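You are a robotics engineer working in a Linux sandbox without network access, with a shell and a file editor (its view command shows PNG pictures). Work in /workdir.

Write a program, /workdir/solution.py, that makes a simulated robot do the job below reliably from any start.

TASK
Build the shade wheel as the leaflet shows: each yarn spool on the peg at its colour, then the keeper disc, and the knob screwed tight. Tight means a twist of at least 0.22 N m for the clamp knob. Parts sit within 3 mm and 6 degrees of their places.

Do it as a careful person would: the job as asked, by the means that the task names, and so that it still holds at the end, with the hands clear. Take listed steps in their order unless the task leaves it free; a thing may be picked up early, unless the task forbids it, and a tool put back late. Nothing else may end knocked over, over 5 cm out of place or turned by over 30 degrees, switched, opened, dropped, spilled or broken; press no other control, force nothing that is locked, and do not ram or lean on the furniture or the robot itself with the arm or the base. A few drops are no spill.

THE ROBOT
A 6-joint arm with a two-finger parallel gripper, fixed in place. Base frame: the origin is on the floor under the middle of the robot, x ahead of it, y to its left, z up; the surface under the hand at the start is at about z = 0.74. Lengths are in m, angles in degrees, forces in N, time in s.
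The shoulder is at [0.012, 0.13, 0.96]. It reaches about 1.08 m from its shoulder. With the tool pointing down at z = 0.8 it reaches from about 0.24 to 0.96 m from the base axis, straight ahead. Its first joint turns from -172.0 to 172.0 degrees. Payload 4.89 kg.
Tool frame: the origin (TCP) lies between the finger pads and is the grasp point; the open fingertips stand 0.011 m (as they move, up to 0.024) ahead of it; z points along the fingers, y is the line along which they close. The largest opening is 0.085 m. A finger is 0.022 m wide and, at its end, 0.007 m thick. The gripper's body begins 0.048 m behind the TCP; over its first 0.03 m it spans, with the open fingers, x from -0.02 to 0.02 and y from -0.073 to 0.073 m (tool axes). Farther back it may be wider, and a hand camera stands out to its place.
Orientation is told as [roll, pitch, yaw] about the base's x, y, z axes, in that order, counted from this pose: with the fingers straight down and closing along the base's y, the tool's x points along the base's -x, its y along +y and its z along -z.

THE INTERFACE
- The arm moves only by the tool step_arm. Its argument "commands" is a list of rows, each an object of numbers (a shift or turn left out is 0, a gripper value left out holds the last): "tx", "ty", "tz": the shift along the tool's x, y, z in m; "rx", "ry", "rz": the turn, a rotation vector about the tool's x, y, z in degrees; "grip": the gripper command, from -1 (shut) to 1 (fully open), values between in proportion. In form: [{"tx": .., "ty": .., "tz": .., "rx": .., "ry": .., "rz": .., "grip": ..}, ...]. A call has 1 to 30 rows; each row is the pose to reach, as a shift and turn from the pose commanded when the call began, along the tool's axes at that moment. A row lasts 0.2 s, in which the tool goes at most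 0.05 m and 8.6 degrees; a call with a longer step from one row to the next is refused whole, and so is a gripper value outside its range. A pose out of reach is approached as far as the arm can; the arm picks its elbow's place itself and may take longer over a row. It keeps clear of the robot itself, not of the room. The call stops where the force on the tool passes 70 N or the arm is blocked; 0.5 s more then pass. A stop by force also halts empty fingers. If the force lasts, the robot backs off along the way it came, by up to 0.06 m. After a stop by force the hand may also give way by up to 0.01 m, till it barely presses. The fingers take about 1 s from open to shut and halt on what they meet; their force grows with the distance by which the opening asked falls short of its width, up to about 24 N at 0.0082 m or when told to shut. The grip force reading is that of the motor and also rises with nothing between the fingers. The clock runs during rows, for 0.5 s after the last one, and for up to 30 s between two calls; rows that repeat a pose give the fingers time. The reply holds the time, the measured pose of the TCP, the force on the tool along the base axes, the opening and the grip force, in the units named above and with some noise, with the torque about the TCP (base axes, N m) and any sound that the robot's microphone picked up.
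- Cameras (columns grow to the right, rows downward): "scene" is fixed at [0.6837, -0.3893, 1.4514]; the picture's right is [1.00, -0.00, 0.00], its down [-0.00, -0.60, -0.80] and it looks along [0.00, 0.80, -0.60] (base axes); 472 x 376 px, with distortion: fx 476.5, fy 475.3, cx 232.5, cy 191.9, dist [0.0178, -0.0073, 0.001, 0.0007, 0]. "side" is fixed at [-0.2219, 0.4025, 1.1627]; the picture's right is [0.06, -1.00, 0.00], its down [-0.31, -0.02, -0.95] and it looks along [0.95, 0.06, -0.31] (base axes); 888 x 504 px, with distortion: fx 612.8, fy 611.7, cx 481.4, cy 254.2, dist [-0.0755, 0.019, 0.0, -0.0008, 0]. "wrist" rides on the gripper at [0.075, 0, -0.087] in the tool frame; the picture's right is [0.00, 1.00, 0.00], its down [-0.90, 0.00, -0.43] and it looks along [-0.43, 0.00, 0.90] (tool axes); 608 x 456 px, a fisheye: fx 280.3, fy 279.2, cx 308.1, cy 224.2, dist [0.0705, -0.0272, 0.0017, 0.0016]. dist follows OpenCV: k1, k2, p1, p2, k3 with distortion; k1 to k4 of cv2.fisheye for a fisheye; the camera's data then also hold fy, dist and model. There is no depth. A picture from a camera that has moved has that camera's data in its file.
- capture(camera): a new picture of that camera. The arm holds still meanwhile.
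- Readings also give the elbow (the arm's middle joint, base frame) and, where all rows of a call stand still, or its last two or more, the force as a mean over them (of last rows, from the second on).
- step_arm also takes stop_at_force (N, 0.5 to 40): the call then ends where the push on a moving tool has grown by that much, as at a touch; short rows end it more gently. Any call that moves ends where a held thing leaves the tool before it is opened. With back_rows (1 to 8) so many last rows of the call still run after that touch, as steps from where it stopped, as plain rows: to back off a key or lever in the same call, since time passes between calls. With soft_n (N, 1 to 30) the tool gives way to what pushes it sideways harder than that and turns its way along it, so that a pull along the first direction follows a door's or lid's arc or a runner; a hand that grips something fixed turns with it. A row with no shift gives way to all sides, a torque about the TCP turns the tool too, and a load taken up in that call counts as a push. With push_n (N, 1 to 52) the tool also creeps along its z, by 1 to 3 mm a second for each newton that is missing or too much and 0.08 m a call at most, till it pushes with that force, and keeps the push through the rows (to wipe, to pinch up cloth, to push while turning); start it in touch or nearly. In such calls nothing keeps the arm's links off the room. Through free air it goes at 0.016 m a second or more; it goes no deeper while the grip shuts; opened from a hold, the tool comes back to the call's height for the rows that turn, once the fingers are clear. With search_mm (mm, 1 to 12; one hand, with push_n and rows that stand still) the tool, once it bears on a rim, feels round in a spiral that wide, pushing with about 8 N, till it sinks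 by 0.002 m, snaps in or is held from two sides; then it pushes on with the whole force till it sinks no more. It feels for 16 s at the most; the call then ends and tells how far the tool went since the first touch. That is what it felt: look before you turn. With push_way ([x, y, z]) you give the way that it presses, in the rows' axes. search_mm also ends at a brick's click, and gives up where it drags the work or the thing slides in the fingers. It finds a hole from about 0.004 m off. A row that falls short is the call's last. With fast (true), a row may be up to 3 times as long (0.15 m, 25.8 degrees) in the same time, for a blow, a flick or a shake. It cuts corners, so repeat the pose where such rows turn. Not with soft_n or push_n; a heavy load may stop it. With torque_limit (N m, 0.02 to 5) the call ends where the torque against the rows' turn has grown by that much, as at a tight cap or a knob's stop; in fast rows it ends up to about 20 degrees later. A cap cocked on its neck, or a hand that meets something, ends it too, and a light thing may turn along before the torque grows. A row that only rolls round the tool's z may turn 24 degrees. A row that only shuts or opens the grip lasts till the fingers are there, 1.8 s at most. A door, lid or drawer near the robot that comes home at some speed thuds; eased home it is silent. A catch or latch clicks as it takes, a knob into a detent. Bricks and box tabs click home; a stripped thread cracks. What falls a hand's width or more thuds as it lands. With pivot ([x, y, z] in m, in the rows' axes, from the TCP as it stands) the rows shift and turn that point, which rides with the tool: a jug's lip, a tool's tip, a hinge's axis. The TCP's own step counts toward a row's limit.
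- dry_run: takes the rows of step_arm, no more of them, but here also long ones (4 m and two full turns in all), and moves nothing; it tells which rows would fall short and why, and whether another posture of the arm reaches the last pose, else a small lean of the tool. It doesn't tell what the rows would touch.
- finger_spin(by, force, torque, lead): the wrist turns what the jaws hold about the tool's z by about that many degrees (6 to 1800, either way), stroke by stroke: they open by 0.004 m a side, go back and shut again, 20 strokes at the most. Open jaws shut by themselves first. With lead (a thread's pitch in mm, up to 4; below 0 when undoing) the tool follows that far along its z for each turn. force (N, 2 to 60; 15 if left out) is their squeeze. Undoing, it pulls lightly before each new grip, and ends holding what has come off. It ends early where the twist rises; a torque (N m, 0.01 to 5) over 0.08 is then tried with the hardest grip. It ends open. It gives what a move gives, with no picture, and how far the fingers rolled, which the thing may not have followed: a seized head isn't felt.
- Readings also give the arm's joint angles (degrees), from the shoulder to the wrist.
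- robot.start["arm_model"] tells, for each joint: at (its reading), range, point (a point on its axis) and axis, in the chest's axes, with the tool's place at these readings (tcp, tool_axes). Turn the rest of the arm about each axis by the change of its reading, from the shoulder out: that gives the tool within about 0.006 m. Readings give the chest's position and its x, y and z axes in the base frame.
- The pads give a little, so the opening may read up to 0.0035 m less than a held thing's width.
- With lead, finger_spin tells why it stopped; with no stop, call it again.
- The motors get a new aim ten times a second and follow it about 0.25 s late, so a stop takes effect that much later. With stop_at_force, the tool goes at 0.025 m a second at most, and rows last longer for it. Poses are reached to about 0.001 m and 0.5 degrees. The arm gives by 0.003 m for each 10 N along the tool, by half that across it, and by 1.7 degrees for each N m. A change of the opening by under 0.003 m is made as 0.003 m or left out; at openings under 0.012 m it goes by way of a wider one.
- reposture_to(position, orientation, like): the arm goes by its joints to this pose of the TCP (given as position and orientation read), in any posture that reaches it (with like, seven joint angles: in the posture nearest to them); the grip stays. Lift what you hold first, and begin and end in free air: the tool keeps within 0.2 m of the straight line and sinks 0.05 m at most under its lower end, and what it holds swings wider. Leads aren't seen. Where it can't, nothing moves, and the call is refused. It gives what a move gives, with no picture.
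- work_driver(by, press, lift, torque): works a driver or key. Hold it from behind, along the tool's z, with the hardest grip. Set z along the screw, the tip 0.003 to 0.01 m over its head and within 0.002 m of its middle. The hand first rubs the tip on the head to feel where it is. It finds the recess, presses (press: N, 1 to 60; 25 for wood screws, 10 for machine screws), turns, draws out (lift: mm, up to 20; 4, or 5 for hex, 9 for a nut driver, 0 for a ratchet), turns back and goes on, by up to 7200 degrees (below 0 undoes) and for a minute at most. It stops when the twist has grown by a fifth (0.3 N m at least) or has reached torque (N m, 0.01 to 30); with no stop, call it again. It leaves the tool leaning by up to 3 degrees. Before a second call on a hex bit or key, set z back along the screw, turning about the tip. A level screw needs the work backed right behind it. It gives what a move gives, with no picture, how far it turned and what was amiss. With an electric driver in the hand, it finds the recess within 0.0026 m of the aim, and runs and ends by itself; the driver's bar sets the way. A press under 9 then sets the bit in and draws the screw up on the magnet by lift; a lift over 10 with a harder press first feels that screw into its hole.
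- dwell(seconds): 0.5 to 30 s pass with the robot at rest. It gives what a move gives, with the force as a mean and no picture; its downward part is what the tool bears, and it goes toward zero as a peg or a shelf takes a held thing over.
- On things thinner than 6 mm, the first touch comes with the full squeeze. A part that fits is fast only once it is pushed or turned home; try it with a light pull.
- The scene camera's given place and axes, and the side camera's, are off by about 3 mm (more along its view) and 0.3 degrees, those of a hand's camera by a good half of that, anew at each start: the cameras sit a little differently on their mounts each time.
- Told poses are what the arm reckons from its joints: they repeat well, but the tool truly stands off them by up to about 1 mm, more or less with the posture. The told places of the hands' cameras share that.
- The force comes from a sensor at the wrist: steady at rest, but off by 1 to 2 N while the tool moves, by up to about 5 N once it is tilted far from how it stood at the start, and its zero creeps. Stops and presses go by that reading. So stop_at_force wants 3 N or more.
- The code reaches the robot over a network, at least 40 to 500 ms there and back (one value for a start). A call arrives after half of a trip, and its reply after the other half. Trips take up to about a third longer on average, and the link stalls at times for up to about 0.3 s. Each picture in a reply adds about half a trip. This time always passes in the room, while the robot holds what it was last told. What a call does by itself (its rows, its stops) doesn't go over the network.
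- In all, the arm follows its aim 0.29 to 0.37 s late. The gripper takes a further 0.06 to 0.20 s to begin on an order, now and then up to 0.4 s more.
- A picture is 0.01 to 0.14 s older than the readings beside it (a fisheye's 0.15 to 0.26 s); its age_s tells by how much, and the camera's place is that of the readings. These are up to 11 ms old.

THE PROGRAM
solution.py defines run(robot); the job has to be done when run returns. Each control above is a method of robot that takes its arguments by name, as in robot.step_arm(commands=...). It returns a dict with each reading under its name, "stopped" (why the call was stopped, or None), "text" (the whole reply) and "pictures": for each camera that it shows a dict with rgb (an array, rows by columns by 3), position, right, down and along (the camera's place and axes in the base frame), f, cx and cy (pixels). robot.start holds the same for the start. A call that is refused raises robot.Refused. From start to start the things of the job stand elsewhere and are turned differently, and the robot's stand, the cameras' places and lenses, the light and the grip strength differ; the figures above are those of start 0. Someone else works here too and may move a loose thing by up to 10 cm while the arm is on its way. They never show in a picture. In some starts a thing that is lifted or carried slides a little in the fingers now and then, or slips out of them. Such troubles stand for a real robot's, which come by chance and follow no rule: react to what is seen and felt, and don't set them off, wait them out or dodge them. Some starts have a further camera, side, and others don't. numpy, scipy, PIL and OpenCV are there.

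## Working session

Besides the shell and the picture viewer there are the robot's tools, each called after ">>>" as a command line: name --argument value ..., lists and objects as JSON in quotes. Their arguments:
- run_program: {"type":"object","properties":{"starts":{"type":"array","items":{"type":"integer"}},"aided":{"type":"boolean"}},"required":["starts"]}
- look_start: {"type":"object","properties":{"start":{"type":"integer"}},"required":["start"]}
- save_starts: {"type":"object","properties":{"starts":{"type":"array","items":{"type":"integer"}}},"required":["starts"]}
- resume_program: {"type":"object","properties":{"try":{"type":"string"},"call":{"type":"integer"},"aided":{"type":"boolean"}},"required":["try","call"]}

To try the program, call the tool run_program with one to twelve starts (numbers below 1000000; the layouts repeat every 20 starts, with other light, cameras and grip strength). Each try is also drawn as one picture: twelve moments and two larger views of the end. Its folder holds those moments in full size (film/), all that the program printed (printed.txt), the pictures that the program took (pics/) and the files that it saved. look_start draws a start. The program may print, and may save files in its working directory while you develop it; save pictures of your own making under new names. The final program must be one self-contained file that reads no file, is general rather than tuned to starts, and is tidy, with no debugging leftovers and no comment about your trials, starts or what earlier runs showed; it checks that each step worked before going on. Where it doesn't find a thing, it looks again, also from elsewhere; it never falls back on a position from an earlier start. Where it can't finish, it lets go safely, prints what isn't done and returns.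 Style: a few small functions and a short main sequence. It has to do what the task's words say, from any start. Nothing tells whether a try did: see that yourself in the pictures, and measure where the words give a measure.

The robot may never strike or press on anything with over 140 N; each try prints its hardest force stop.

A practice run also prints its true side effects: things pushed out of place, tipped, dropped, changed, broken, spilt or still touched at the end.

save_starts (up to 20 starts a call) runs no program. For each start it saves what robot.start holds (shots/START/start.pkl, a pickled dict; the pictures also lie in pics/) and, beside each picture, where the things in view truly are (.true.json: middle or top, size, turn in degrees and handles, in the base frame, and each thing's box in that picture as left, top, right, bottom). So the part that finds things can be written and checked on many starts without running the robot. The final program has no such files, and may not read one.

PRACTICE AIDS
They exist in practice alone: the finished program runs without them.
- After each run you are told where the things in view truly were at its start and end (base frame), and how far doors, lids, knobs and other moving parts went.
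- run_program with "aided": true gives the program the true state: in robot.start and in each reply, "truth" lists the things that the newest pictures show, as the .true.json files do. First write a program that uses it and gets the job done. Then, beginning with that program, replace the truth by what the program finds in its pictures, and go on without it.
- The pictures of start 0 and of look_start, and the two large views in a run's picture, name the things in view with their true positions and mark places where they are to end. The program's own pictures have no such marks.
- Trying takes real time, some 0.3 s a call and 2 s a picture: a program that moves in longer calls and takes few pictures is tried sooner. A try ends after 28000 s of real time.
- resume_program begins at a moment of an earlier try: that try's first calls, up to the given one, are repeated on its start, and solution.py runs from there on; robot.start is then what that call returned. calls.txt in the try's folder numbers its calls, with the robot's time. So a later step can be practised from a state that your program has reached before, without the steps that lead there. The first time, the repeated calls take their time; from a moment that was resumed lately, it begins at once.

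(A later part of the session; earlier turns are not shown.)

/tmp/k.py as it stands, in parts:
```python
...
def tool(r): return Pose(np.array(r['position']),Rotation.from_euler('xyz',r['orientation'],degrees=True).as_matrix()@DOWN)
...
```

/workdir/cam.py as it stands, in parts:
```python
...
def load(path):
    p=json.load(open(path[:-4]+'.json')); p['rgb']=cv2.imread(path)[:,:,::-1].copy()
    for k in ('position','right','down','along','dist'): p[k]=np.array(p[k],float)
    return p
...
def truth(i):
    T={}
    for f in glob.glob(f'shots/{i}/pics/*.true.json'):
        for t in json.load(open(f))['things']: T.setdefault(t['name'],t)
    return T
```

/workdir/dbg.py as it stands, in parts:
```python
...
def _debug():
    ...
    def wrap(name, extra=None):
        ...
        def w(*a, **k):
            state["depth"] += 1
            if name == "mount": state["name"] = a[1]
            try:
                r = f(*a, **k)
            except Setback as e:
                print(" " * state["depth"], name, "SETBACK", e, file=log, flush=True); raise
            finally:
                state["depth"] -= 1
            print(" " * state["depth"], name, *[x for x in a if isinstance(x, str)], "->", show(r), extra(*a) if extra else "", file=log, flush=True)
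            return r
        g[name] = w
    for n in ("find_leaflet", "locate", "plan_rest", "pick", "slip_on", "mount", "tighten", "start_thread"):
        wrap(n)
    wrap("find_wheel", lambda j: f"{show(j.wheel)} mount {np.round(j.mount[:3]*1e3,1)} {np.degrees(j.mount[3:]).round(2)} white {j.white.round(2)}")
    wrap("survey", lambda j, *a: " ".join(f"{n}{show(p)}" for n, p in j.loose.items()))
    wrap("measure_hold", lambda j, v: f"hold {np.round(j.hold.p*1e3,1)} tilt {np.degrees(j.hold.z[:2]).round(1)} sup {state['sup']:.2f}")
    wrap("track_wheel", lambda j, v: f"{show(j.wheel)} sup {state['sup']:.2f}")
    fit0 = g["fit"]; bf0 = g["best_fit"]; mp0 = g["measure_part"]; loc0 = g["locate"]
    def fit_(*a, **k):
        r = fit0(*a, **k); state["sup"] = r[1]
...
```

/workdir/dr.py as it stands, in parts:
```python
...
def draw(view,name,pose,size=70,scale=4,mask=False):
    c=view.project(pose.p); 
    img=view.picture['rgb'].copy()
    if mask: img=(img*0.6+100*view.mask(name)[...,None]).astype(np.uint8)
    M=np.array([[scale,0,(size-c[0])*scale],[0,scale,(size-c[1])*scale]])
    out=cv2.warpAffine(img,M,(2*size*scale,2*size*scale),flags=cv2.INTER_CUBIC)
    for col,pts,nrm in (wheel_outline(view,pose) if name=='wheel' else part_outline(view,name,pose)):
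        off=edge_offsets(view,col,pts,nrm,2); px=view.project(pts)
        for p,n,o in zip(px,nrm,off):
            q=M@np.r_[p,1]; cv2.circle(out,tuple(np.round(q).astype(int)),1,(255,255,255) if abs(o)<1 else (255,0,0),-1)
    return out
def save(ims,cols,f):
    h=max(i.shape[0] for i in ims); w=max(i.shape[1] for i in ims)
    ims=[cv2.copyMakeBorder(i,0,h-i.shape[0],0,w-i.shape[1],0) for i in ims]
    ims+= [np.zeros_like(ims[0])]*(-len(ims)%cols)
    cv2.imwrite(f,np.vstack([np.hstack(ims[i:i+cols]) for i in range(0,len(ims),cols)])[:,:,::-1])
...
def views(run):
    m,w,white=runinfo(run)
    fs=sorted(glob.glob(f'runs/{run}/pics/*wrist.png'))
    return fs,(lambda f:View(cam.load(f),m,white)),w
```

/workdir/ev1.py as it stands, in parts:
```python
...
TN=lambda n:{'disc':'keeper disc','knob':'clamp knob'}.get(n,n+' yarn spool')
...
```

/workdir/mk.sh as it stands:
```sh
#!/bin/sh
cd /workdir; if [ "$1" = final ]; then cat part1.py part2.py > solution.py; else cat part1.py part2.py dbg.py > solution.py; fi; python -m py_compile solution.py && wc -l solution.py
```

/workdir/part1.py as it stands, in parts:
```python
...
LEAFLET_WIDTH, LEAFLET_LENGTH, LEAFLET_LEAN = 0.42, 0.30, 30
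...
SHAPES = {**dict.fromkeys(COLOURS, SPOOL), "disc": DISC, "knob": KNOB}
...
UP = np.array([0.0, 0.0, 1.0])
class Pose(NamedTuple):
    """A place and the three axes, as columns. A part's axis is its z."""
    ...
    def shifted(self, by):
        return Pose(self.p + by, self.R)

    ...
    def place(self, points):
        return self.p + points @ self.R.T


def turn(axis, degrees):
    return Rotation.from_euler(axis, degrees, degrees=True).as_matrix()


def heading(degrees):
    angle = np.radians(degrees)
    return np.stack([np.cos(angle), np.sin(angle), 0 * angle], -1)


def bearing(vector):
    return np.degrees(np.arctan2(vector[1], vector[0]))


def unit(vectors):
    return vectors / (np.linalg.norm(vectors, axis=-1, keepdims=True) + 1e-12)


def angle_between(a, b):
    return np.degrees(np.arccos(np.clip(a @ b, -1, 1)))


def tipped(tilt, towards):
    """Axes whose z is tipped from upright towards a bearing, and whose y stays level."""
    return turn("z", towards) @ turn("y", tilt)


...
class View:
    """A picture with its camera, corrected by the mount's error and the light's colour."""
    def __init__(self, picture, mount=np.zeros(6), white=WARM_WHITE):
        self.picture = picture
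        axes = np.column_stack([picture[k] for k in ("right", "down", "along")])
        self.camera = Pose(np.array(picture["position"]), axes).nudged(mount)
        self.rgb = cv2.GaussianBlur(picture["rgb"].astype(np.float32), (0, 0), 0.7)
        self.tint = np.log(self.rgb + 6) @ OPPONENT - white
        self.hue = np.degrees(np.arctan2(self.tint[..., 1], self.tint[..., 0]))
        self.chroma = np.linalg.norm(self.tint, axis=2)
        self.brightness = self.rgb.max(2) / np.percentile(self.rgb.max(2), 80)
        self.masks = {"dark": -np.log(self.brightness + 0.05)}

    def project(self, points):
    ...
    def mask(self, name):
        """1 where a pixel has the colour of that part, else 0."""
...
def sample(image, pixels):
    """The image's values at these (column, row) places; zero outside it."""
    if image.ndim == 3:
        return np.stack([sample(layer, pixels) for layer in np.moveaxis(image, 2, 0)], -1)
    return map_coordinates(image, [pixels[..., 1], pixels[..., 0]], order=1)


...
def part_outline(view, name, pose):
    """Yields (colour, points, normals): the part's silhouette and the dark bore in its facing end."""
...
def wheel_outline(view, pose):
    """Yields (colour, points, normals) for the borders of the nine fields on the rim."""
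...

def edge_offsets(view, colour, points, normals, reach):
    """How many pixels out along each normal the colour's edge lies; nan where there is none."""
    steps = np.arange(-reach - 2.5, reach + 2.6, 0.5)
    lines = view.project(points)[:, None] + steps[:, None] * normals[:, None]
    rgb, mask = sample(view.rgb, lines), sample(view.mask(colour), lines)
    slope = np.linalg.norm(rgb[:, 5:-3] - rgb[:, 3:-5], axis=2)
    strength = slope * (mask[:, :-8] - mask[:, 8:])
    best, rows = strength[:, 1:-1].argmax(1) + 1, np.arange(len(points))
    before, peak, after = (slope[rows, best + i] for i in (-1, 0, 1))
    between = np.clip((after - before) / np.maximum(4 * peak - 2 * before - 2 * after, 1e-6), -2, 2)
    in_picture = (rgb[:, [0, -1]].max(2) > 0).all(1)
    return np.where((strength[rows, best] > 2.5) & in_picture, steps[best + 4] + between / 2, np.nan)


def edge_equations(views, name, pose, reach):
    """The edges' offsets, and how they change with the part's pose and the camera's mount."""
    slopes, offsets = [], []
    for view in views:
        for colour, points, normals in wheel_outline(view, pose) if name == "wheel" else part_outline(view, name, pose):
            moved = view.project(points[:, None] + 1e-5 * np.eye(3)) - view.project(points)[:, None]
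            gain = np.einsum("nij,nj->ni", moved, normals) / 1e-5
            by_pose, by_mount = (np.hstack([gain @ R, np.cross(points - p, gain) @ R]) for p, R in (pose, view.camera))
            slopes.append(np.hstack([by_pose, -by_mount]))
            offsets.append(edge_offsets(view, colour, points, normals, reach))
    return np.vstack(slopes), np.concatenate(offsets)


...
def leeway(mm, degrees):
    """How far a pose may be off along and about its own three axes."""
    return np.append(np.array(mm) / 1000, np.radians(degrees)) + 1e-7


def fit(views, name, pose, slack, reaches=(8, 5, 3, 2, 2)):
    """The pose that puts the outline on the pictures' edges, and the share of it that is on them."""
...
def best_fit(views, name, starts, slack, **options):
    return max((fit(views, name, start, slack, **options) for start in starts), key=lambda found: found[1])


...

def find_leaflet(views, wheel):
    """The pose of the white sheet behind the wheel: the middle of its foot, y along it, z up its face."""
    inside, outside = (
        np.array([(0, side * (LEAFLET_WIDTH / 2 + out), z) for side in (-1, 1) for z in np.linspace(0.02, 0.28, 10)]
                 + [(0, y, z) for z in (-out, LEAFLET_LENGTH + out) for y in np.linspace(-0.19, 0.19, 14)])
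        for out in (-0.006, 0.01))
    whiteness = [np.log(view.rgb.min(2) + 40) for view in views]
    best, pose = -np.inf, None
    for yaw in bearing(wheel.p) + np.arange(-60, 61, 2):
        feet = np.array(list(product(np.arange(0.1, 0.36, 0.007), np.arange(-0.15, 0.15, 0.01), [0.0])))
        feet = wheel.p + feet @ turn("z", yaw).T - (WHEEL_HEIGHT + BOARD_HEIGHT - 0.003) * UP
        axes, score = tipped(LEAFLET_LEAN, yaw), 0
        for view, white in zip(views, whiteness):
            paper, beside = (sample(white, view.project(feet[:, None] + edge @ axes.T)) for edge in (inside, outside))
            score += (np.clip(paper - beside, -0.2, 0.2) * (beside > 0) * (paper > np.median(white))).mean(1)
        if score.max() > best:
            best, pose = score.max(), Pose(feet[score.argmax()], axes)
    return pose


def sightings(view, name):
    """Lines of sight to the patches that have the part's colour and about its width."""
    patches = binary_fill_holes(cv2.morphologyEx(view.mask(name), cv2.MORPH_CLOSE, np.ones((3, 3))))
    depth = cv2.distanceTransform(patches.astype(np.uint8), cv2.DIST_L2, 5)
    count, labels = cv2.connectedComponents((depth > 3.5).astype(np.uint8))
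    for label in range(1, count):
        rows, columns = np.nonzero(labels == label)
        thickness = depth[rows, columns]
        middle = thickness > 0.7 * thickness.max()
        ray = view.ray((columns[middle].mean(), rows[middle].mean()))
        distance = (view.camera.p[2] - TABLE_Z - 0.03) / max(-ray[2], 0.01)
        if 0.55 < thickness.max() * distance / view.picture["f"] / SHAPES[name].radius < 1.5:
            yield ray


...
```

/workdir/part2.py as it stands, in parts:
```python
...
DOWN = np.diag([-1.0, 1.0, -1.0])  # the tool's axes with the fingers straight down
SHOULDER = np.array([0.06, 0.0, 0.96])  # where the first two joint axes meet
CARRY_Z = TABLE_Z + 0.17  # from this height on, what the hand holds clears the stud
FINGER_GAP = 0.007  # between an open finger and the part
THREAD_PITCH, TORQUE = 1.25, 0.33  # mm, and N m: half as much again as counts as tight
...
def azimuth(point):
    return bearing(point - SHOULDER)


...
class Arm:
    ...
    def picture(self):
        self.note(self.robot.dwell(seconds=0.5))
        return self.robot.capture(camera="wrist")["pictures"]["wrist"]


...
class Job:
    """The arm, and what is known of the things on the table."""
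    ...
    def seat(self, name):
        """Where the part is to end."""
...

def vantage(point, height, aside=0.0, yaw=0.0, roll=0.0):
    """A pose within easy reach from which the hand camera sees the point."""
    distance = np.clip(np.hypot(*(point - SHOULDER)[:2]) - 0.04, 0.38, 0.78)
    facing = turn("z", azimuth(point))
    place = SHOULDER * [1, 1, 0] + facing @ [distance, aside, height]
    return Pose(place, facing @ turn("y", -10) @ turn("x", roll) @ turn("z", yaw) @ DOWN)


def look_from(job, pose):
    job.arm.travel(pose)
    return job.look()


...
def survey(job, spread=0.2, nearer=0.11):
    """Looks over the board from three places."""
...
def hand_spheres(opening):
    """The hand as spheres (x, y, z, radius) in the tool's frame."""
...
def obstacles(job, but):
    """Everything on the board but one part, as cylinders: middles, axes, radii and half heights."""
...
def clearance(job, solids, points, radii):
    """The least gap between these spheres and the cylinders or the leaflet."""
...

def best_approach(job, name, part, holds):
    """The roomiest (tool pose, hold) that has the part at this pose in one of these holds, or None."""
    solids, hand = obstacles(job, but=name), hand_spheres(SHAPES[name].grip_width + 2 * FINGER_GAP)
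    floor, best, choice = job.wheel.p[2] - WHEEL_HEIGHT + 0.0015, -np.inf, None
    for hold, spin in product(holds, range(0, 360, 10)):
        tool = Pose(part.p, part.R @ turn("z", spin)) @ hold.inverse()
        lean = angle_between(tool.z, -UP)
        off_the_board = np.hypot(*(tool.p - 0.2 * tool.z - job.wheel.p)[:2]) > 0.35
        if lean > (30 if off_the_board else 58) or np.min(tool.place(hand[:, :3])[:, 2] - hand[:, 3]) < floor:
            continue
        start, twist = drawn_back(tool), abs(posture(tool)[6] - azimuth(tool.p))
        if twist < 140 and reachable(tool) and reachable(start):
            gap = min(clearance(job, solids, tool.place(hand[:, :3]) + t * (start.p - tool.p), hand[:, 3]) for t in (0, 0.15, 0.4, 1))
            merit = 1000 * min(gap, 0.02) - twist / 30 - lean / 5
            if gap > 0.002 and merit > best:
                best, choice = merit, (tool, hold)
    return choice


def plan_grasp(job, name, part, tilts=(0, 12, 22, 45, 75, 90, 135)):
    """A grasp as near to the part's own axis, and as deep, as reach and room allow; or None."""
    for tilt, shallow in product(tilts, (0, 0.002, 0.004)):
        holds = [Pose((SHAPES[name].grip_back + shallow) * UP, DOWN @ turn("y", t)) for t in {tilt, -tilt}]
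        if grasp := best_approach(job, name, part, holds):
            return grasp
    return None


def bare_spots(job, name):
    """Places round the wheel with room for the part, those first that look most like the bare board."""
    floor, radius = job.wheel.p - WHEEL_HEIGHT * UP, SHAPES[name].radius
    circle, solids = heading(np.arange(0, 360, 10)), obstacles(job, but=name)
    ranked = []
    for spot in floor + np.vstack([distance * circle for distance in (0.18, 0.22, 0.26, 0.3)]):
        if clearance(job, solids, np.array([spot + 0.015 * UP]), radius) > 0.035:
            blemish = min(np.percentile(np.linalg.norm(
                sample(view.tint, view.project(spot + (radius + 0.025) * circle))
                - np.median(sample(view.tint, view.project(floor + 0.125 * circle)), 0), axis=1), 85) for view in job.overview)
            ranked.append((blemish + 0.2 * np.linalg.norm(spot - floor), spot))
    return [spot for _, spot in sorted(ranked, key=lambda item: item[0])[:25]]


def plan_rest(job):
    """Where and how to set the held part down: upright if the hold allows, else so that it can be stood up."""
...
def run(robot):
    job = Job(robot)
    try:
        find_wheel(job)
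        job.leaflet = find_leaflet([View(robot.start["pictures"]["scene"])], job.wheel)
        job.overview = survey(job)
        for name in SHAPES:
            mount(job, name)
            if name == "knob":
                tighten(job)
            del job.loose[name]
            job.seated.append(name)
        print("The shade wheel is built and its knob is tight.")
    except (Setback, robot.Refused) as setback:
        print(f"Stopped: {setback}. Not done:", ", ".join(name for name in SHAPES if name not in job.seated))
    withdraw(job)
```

```bash
cd /workdir && python - <<'E'
from dr import *
ims=[]
for st,p in ((6,(.5357,.77,.758)),(12,(.5558,.8173,.758))):
    fs,V,w=views(f'011_start{st}')
    c=[f for f in fs if abs(cam.load(f)['position'][2]-.983)<.004 and cam.load(f)['position'][1]>.45][-2:]
    ims+=[V(f).picture['rgb'] for f in c]
save(ims,2,'v/a.png')
E
```

```text
(no output)
```

View /workdir/v/a.png

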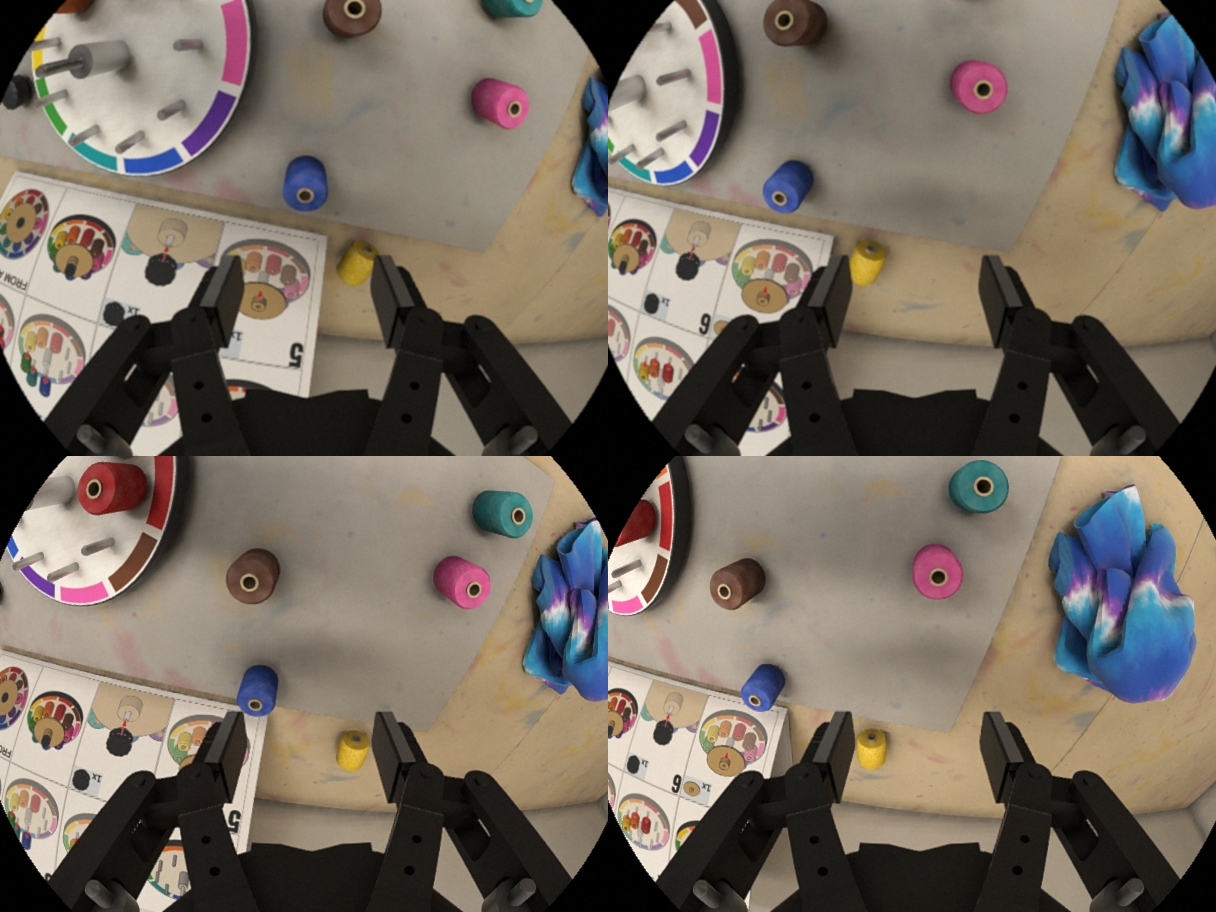

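```bash
cd /workdir && python - <<'E'
s=open('part1.py').read()
s=s.replace('''        self.masks = {"dark": -np.log(self.brightness + 0.05)}
''','''        self.masks = {"dark": -np.log(self.brightness + 0.05), "paper": np.log(self.rgb.min(2) + 40)}
''')
s=s.replace('''def edge_offsets(''','''def leaflet_outline(view, pose):
    """Yields (colour, points, normals) for the sheet's four edges."""
    corners = pose.place(np.array([(0, -1, 0), (0, 1, 0), (0, 1, 1), (0, -1, 1)]) * [0, LEAFLET_WIDTH / 2, LEAFLET_LENGTH])
    for start, end in zip(corners, np.roll(corners, -1, axis=0)):
        points = np.linspace(start, end, 30)[1:-1]
        tangents = unit(view.project(points + 1e-4 * (end - start)) - view.project(points))
        yield "paper", points, tangents[:, ::-1] * [1, -1]


def outline(view, name, pose):
    if name in SHAPES:
        return part_outline(view, name, pose)
    return wheel_outline(view, pose) if name == "wheel" else leaflet_outline(view, pose)


def edge_offsets(''')
s=s.replace('''in wheel_outline(view, pose) if name == "wheel" else part_outline(view, name, pose):''','''in outline(view, name, pose):''')
open('part1.py','w').write(s)
s=open('dr.py').read()
s=s.replace("(wheel_outline(view,pose) if name=='wheel' else part_outline(view,name,pose))","outline(view,name,pose)").replace("c=view.project(pose.p); ","c=view.project(pose.p) if size<220 else np.array([304,228]); ")
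open('dr.py','w').write(s)
E
cat > ev5.py <<'E'
from dr import *
TR={0:(.866,.604),4:(.831,.64),5:(.798,.609),7:(.787,.623),10:(.689,.64),14:(.831,.569),17:(.903,.576),18:(.831,.64),6:(.76,.64),12:(.831,.64)}
ims=[]
for st,t in TR.items():
    fs,V,w=views(f'011_start{st}'); vs=[V(f) for f in fs[1:9]]
    L=find_leaflet([View(cam.load(f'runs/011_start{st}/pics/000_scene.png'))],w)
    out=[]
    for use in (vs[5:],vs):
        P,s=fit(use,'leaflet',L,leeway([10,10,3],[2,1,2]),reaches=(12,8,5,3,2))
        e=lambda P:((P.place(np.array([0,0,.15]))-[*t,.873])@turn('z',45)*1e3).round(1)
        out+=[e(P),round(bearing(P.z),1),round(angle_between(P.z,UP),1),round(s,2)]
    print(st,e(L),*out)
    if st in(6,17): ims+=[draw(v,'leaflet',P,304,1)[76:-76] for v in vs[6:8]]
save(ims,2,'v/a.png')
E
python ev5.py
```

```text
0 [-8.6  6.8 -0.1] [-23.9   0.8   2.9] 44.9 30.1 0.57 [-22.8   1.    2.5] 44.9 30.0 0.48
4 [-15.3  -5.5   0.2] [-22.4   0.7   3.1] 44.9 29.9 0.6 [-22.1   0.9   2.9] 45.0 29.9 0.46
5 [-12.1   7.9   0.5] [-20.3  -0.8   3.6] 43.4 29.9 0.6 [-20.2  -0.5   3.3] 43.5 29.9 0.46
7 [-8.5 19.9  0.3] [-22.5  -0.1   3.3] 44.6 30.1 0.62 [-22.3   0.3   3.1] 44.7 29.9 0.48
10 [ -7.5 -23.6   0.1] [-13.7   1.3  -4.7] 46.5 29.6 0.4 [-13.2   1.5  -4.9] 46.4 30.3 0.29
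14 [-21.7   8.1   0. ] [-22.   -0.4   2.8] 45.1 29.9 0.61 [-21.8  -0.3   2.5] 45.1 29.8 0.41
17 [-21.    5.1  -0.1] [-22.1  -0.    2.9] 45.1 29.8 0.61 [-21.7   0.2   2.7] 45.1 29.9 0.52Traceback (most recent call last):
  File "/workdir/ev5.py", line 13, in <module>
    if st in(6,17): ims+=[draw(v,'leaflet',P,304,1)[76:-76] for v in vs[6:8]]
                          ~~~~^^^^^^^^^^^^^^^^^^^^^
  File "/workdir/dr.py", line 7, in draw
    out=cv2.warpAffine(img,M,(2*size*scale,2*size*scale),flags=cv2.INTER_CUBIC)
cv2.error: OpenCV(4.12.0) /io/opencv/modules/imgproc/src/imgwarp.cpp:2729: error: (-215:Assertion failed) (M0.type() == CV_32F || M0.type() == CV_64F) && M0.rows == 2 && M0.cols == 3 in function 'warpAffine'
```

View /workdir/v/a.png

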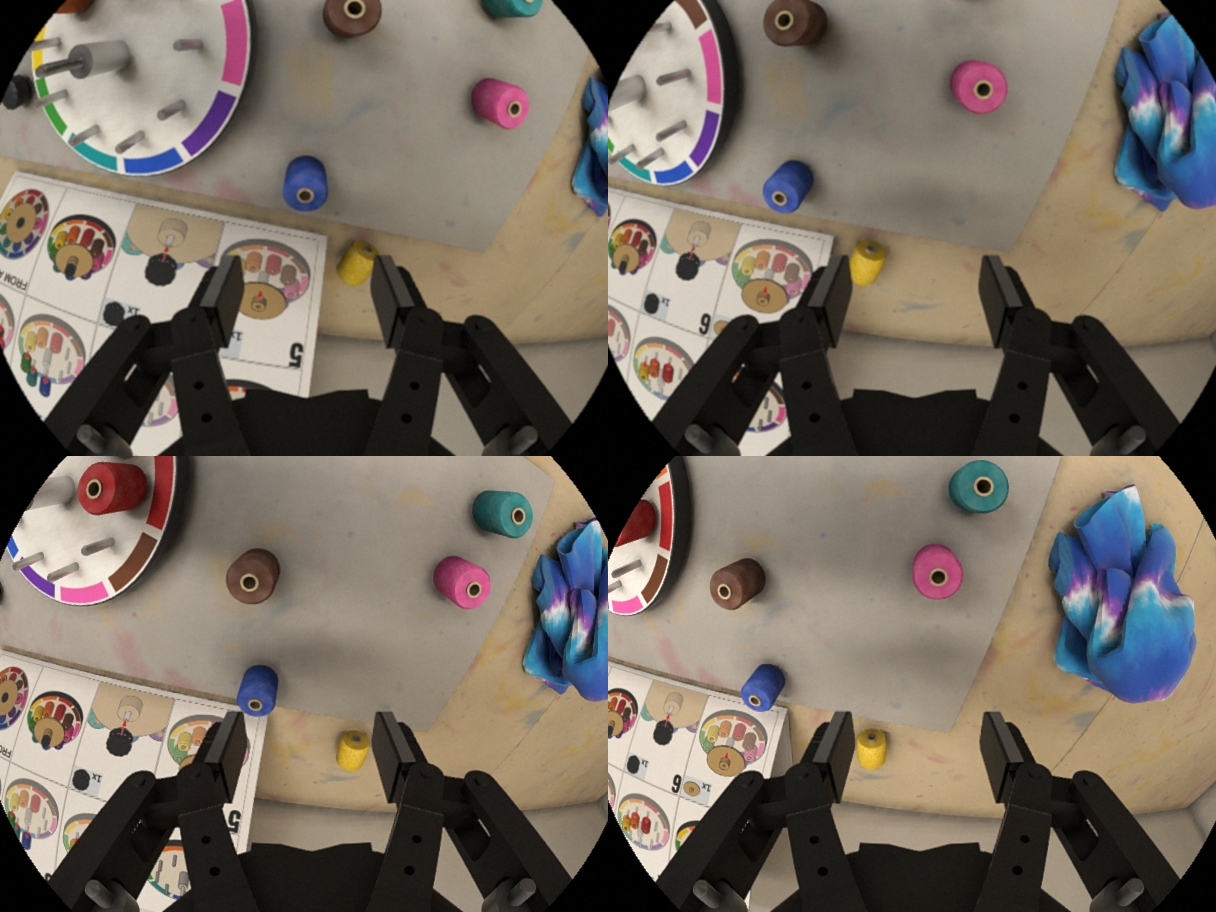

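```bash
cd /workdir && sed -i 's/np.array(\[304,228\])/np.array([304.,228])/' dr.py && python - <<'E'
s=open('part1.py').read()
a=s.index('def find_leaflet('); b=s.index('def sightings(')
s=s[:a]+'''def spot_leaflet(view, wheel):
    """Roughly where a white sheet stands behind the wheel: the middle of its foot, y along it, z up its face."""
    inside, outside = (
        np.array([(0, side * (LEAFLET_WIDTH / 2 + out), z) for side in (-1, 1) for z in np.linspace(0.02, 0.28, 10)]
                 + [(0, y, z) for z in (-out, LEAFLET_LENGTH + out) for y in np.linspace(-0.19, 0.19, 14)])
        for out in (-0.006, 0.01))
    offsets = np.array(list(product(np.arange(0.1, 0.36, 0.007), np.arange(-0.15, 0.15, 0.01), [-0.03])))
    white, best, pose = view.mask("paper"), -np.inf, None
    for yaw in bearing(wheel.p) + np.arange(-60, 61, 2):
        feet, axes = wheel.p + offsets @ turn("z", yaw).T, tipped(LEAFLET_LEAN, yaw)
        paper, beside = (sample(white, view.project(feet[:, None] + edge @ axes.T)) for edge in (inside, outside))
        score = (np.clip(paper - beside, -0.2, 0.2) * (beside > 0) * (paper > np.median(white))).mean(1)
        if score.max() > best:
            best, pose = score.max(), Pose(feet[score.argmax()], axes)
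    return pose


def measure_leaflet(views, rough):
    starts = [rough.shifted(turn("z", bearing(rough.z)) @ [x, y, 0]) for x in (-0.015, 0, 0.015) for y in (-0.02, 0, 0.02)]
    return best_fit(views, "leaflet", starts, leeway([10, 10, 3], [2, 1, 2]), reaches=(12, 8, 5, 3, 2))[0]


'''+s[b:]
open('part1.py','w').write(s)
E
cat > ev5.py <<'E'
from dr import *
TR={0:(.866,.604),4:(.831,.64),5:(.798,.609),7:(.787,.623),10:(.689,.64),14:(.831,.569),17:(.903,.576),18:(.831,.64),6:(.76,.64),12:(.831,.64)}
ims=[]; LF={}
for st,t in TR.items():
    fs,V,w=views(f'011_start{st}'); vs=[V(f) for f in fs[6:9]]
    L=spot_leaflet(View(cam.load(f'runs/011_start{st}/pics/000_scene.png')),w); L2=spot_leaflet(vs[1],w)
    P=LF[st]=measure_leaflet(vs,L)
    e=lambda P:((P.place(np.array([0,0,.15]))-[*t,.873])@turn('z',45)*1e3).round(1)
    print(st,e(L),e(L2),e(P),round(bearing(P.z),1),round(angle_between(P.z,UP),1),P.p[2].round(3))
    if st in(6,10): ims+=[draw(v,'leaflet',P,304,1)[76:-76] for v in vs[1:]]
save(ims,2,'v/a.png'); pickle.dump(LF,open('/tmp/LF.pkl','wb'))
E
python ev5.py
```

```text
0 [-8.6  6.8  0.4] [-22.   -7.8   0.4] [-23.9   0.8   2.8] 44.9 30.1 0.746
4 [-15.3  -5.5   0.7] [-8.1 -7.6  0.7] [-22.4   0.7   3.1] 44.9 29.9 0.746
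5 [-18.6  10.1   1. ] [-12.   -0.1   1. ] [-20.4  -0.8   3.5] 43.4 29.9 0.746
7 [-8.5 19.9  0.8] [-22.6  -0.1   0.8] [-22.6  -0.1   3.3] 44.6 30.0 0.746
10 [ -7.5 -23.6   0.6] [16.1  8.1  0.6] [-21.5   0.6   3.2] 45.1 30.0 0.746
14 [-21.7   8.1   0.5] [ -5.6 -12.9   0.5] [-22.   -0.4   2.8] 45.1 29.8 0.746
17 [-21.    5.1   0.4] [-14.   -5.    0.4] [-22.1  -0.    2.9] 45.1 29.8 0.746
18 [-17.6 -11.1   1. ] [ 73.6 -40.5   1. ] [-22.9  -0.4   3.5] 44.6 30.0 0.747
6 [-7.4  7.9  1.1] [-7.3 -0.1  1.1] [-13.5  -1.    4.3] 44.3 30.0 0.747
12 [-9.7  2.3  0.3] [-9.5 -7.7  0.3] [-23.1  -0.9   2.4] 44.7 30.0 0.745
```

View /workdir/v/a.png

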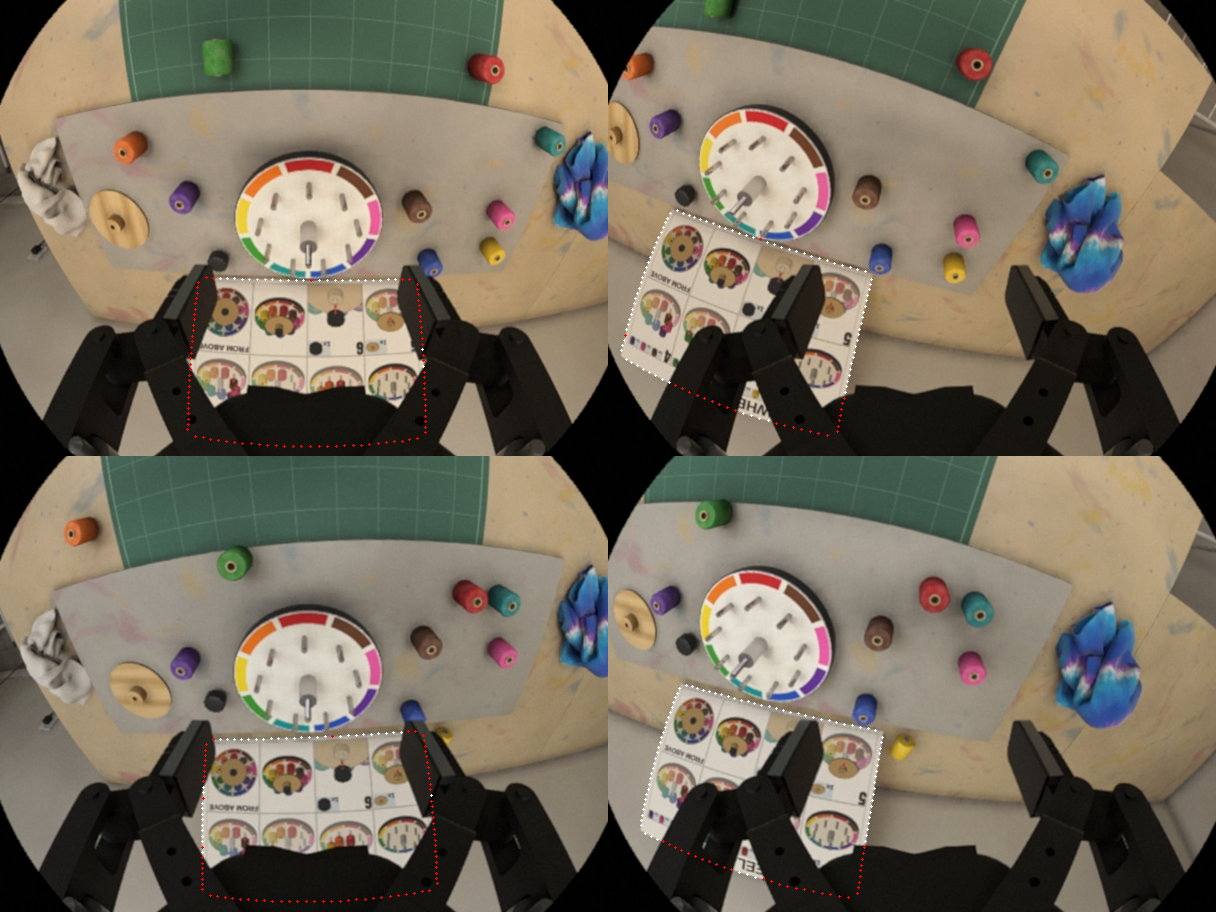

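```bash
cd /workdir && python - <<'E'
s=open('part2.py').read()
s=s.replace("FINGER_GAP = 0.007","FINGER_GAP = 0.0055")
s=s.replace('''        job.leaflet = find_leaflet([View(robot.start["pictures"]["scene"])], job.wheel)
        job.overview = survey(job)
''','''        job.overview = survey(job)
        job.leaflet = measure_leaflet(job.overview, spot_leaflet(View(robot.start["pictures"]["scene"]), job.wheel))
''')
a=s.index('def vantage('); b=s.index('def look_from(')
s=s[:a]+'''def vantage(point, height, aside=0.0, yaw=0.0, roll=0.0):
    """A pose within reach from which the hand camera sees the point."""
    facing = turn("z", azimuth(point))
    axes = facing @ turn("y", -10) @ turn("x", roll) @ turn("z", yaw) @ DOWN
    distance = max(np.hypot(*(point - SHOULDER)[:2]) - 0.04, 0.38)
    poses = [Pose(SHOULDER * [1, 1, 0] + facing @ [d, aside, height], axes) for d in np.arange(distance, 0.37, -0.01)]
    return next(filter(reachable, poses), poses[-1])


'''+s[b:]
s=s.replace("def best_approach(job, name, part, holds):","def best_approach(job, name, part, holds, margin=0.001):")
s=s.replace("if gap > 0.002 and merit","if gap > margin and merit")
a=s.index('def plan_grasp('); b=s.index('def bare_spots(')
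s=s[:a]+'''def plan_grasp(job, name, part, tilts=(0, 12, 22, 45, 90, 75, 105, 65, 115, 135)):
    """A grasp as near to the part's own axis, and as deep, as reach and room allow; or None."""
    for margin, tilt, shallow in product((0.005, 0.001), tilts, (0, 0.002, 0.004)):
        holds = [Pose((SHAPES[name].grip_back + shallow) * UP, DOWN @ turn("y", t)) for t in {tilt, -tilt}]
        if grasp := best_approach(job, name, part, holds, margin):
            return grasp
    return None


'''+s[b:]
open('part2.py','w').write(s)
s=open('dbg.py').read()
s=s.replace('"find_leaflet"','"measure_leaflet", "plan_grasp"')
s=s.replace('''            print(" " * state["depth"], name, *[''','''            if name == "plan_grasp" and len(a) > 3: return r
            print(" " * state["depth"], name, *[''')
open('dbg.py','w').write(s)
E
cat > ev6.py <<'E'
# planner on true layouts (+ random trouble)
import sys,time,pickle; from dr import *
exec(open('part2.py').read())
from cam import truth
from ev1 import TN
class R: pass
def mkjob(i):
    T=truth(i); r=R(); r.start=pickle.load(open(f'shots/{i}/start.pkl','rb')); j=Job(r)
    w=T['wheel base']; j.wheel=Pose(np.array([*w['centre'][:2],.774]),turn('z',w['yaw']-90))
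    sc=View(r.start['pictures']['scene']); j.overview=[sc]
    try: j.leaflet=pickle.load(open('/tmp/LF.pkl','rb'))[i]
    except KeyError:
        L=spot_leaflet(sc,j.wheel); j.leaflet=L.shifted(-.01*unit(L.z*[1,1,0]))
    for n in SHAPES:
        t=T.get(TN(n))
        if t is None: continue
        c=np.array(t['centre'])+[0,0,.001]; b=t['yaw']+90 if t['tilt']>60 else (225 if i not in(3,15,16) else 180)
        if t['tilt']>60 and heading(b)@(c-j.wheel.p)<0: b+=180
        j.loose[n]=Pose(c,tipped(t['tilt'],b))
    return j
def gap(j,n,tool):
    h=hand_spheres(SHAPES[n].grip_width+2*FINGER_GAP); return 1e3*clearance(j,obstacles(j,n),tool.place(h[:,:3]),h[:,3])
def chain(j,n):
    out=[]
    for _ in range(4):
        g=plan_grasp(j,n,j.loose[n])
        if g is None: return out+['NOGRASP']
        t=angle_between(g[1].z,-UP); out.append(f'{t:.0f}/l{angle_between(g[0].z,-UP):.0f}/g{gap(j,n,g[0]):.0f}')
        j.held,j.hold=n,g[1]
        if t<1:
            a=best_approach(j,n,j.seat(n),[g[1]]); return out+['NOSEAT' if a is None else f'seat g{gap(j,n,a[0]):.0f}']
        try: tool=plan_rest(j)
        except Setback: return out+['NOREST']
        p=tool@j.hold; j.loose[n]=Pose(p.p,tipped(angle_between(p.z,UP),bearing(p.z)))
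    return out+['LOOP']
if __name__=='__main__':
  for i in range(20):
    j=mkjob(i); t=time.time(); line=[]; seats=[]
    for n in SHAPES:
        if n in j.loose:
            c=chain(j,n); del j.loose[n]
            if len(c)!=2 or 'seat' not in c[-1] or int(c[0].split('g')[1])<10: line.append(n+':'+' '.join(c))
            if 'seat' in c[-1]: seats.append(int(c[-1][6:]))
        j.seated.append(n)
    print(i,' | '.join(line),'minseat',min(seats),f'{time.time()-t:.0f}s',flush=True)
E
python ev6.py
```

```text
0 disc:12/l12/g106 0/l0/g68 seat g15 | knob:12/l12/g25 0/l0/g32 seat g7 minseat 7 1s
1  minseat 7 1s
2 yellow:12/l12/g14 0/l0/g47 seat g14 minseat 7 1s
3  minseat 7 1s
4  minseat 7 1s
5  minseat 7 1s
6 yellow:105/l15/g3 45/l45/g7 0/l0/g36 seat g14 minseat 7 1s
7 green:90/l0/g119 45/l45/g6 0/l0/g34 seat g14 minseat 7 1s
8 red:90/l0/g9 45/l46/g6 0/l0/g34 seat g14 minseat 7 1s
9  minseat 7 1s
10 green:90/l0/g118 45/l45/g9 0/l0/g33 seat g14 minseat 7 1s
11  minseat 7 1s
12 yellow:105/l15/g57 45/l45/g26 0/l0/g32 seat g14 minseat 7 1s
13  minseat 7 1s
14  minseat 7 1s
15  minseat 7 1s
16  minseat 7 1s
17 teal:90/l0/g119 45/l46/g7 0/l0/g36 seat g14 | disc:12/l12/g81 0/l0/g143 seat g15 | knob:12/l12/g30 0/l0/g38 seat g7 minseat 7 1s
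18 green:90/l0/g142 90/l0/g32 90/l0/g32 90/l0/g32 LOOP minseat 7 1s
19  minseat 7 1s
```

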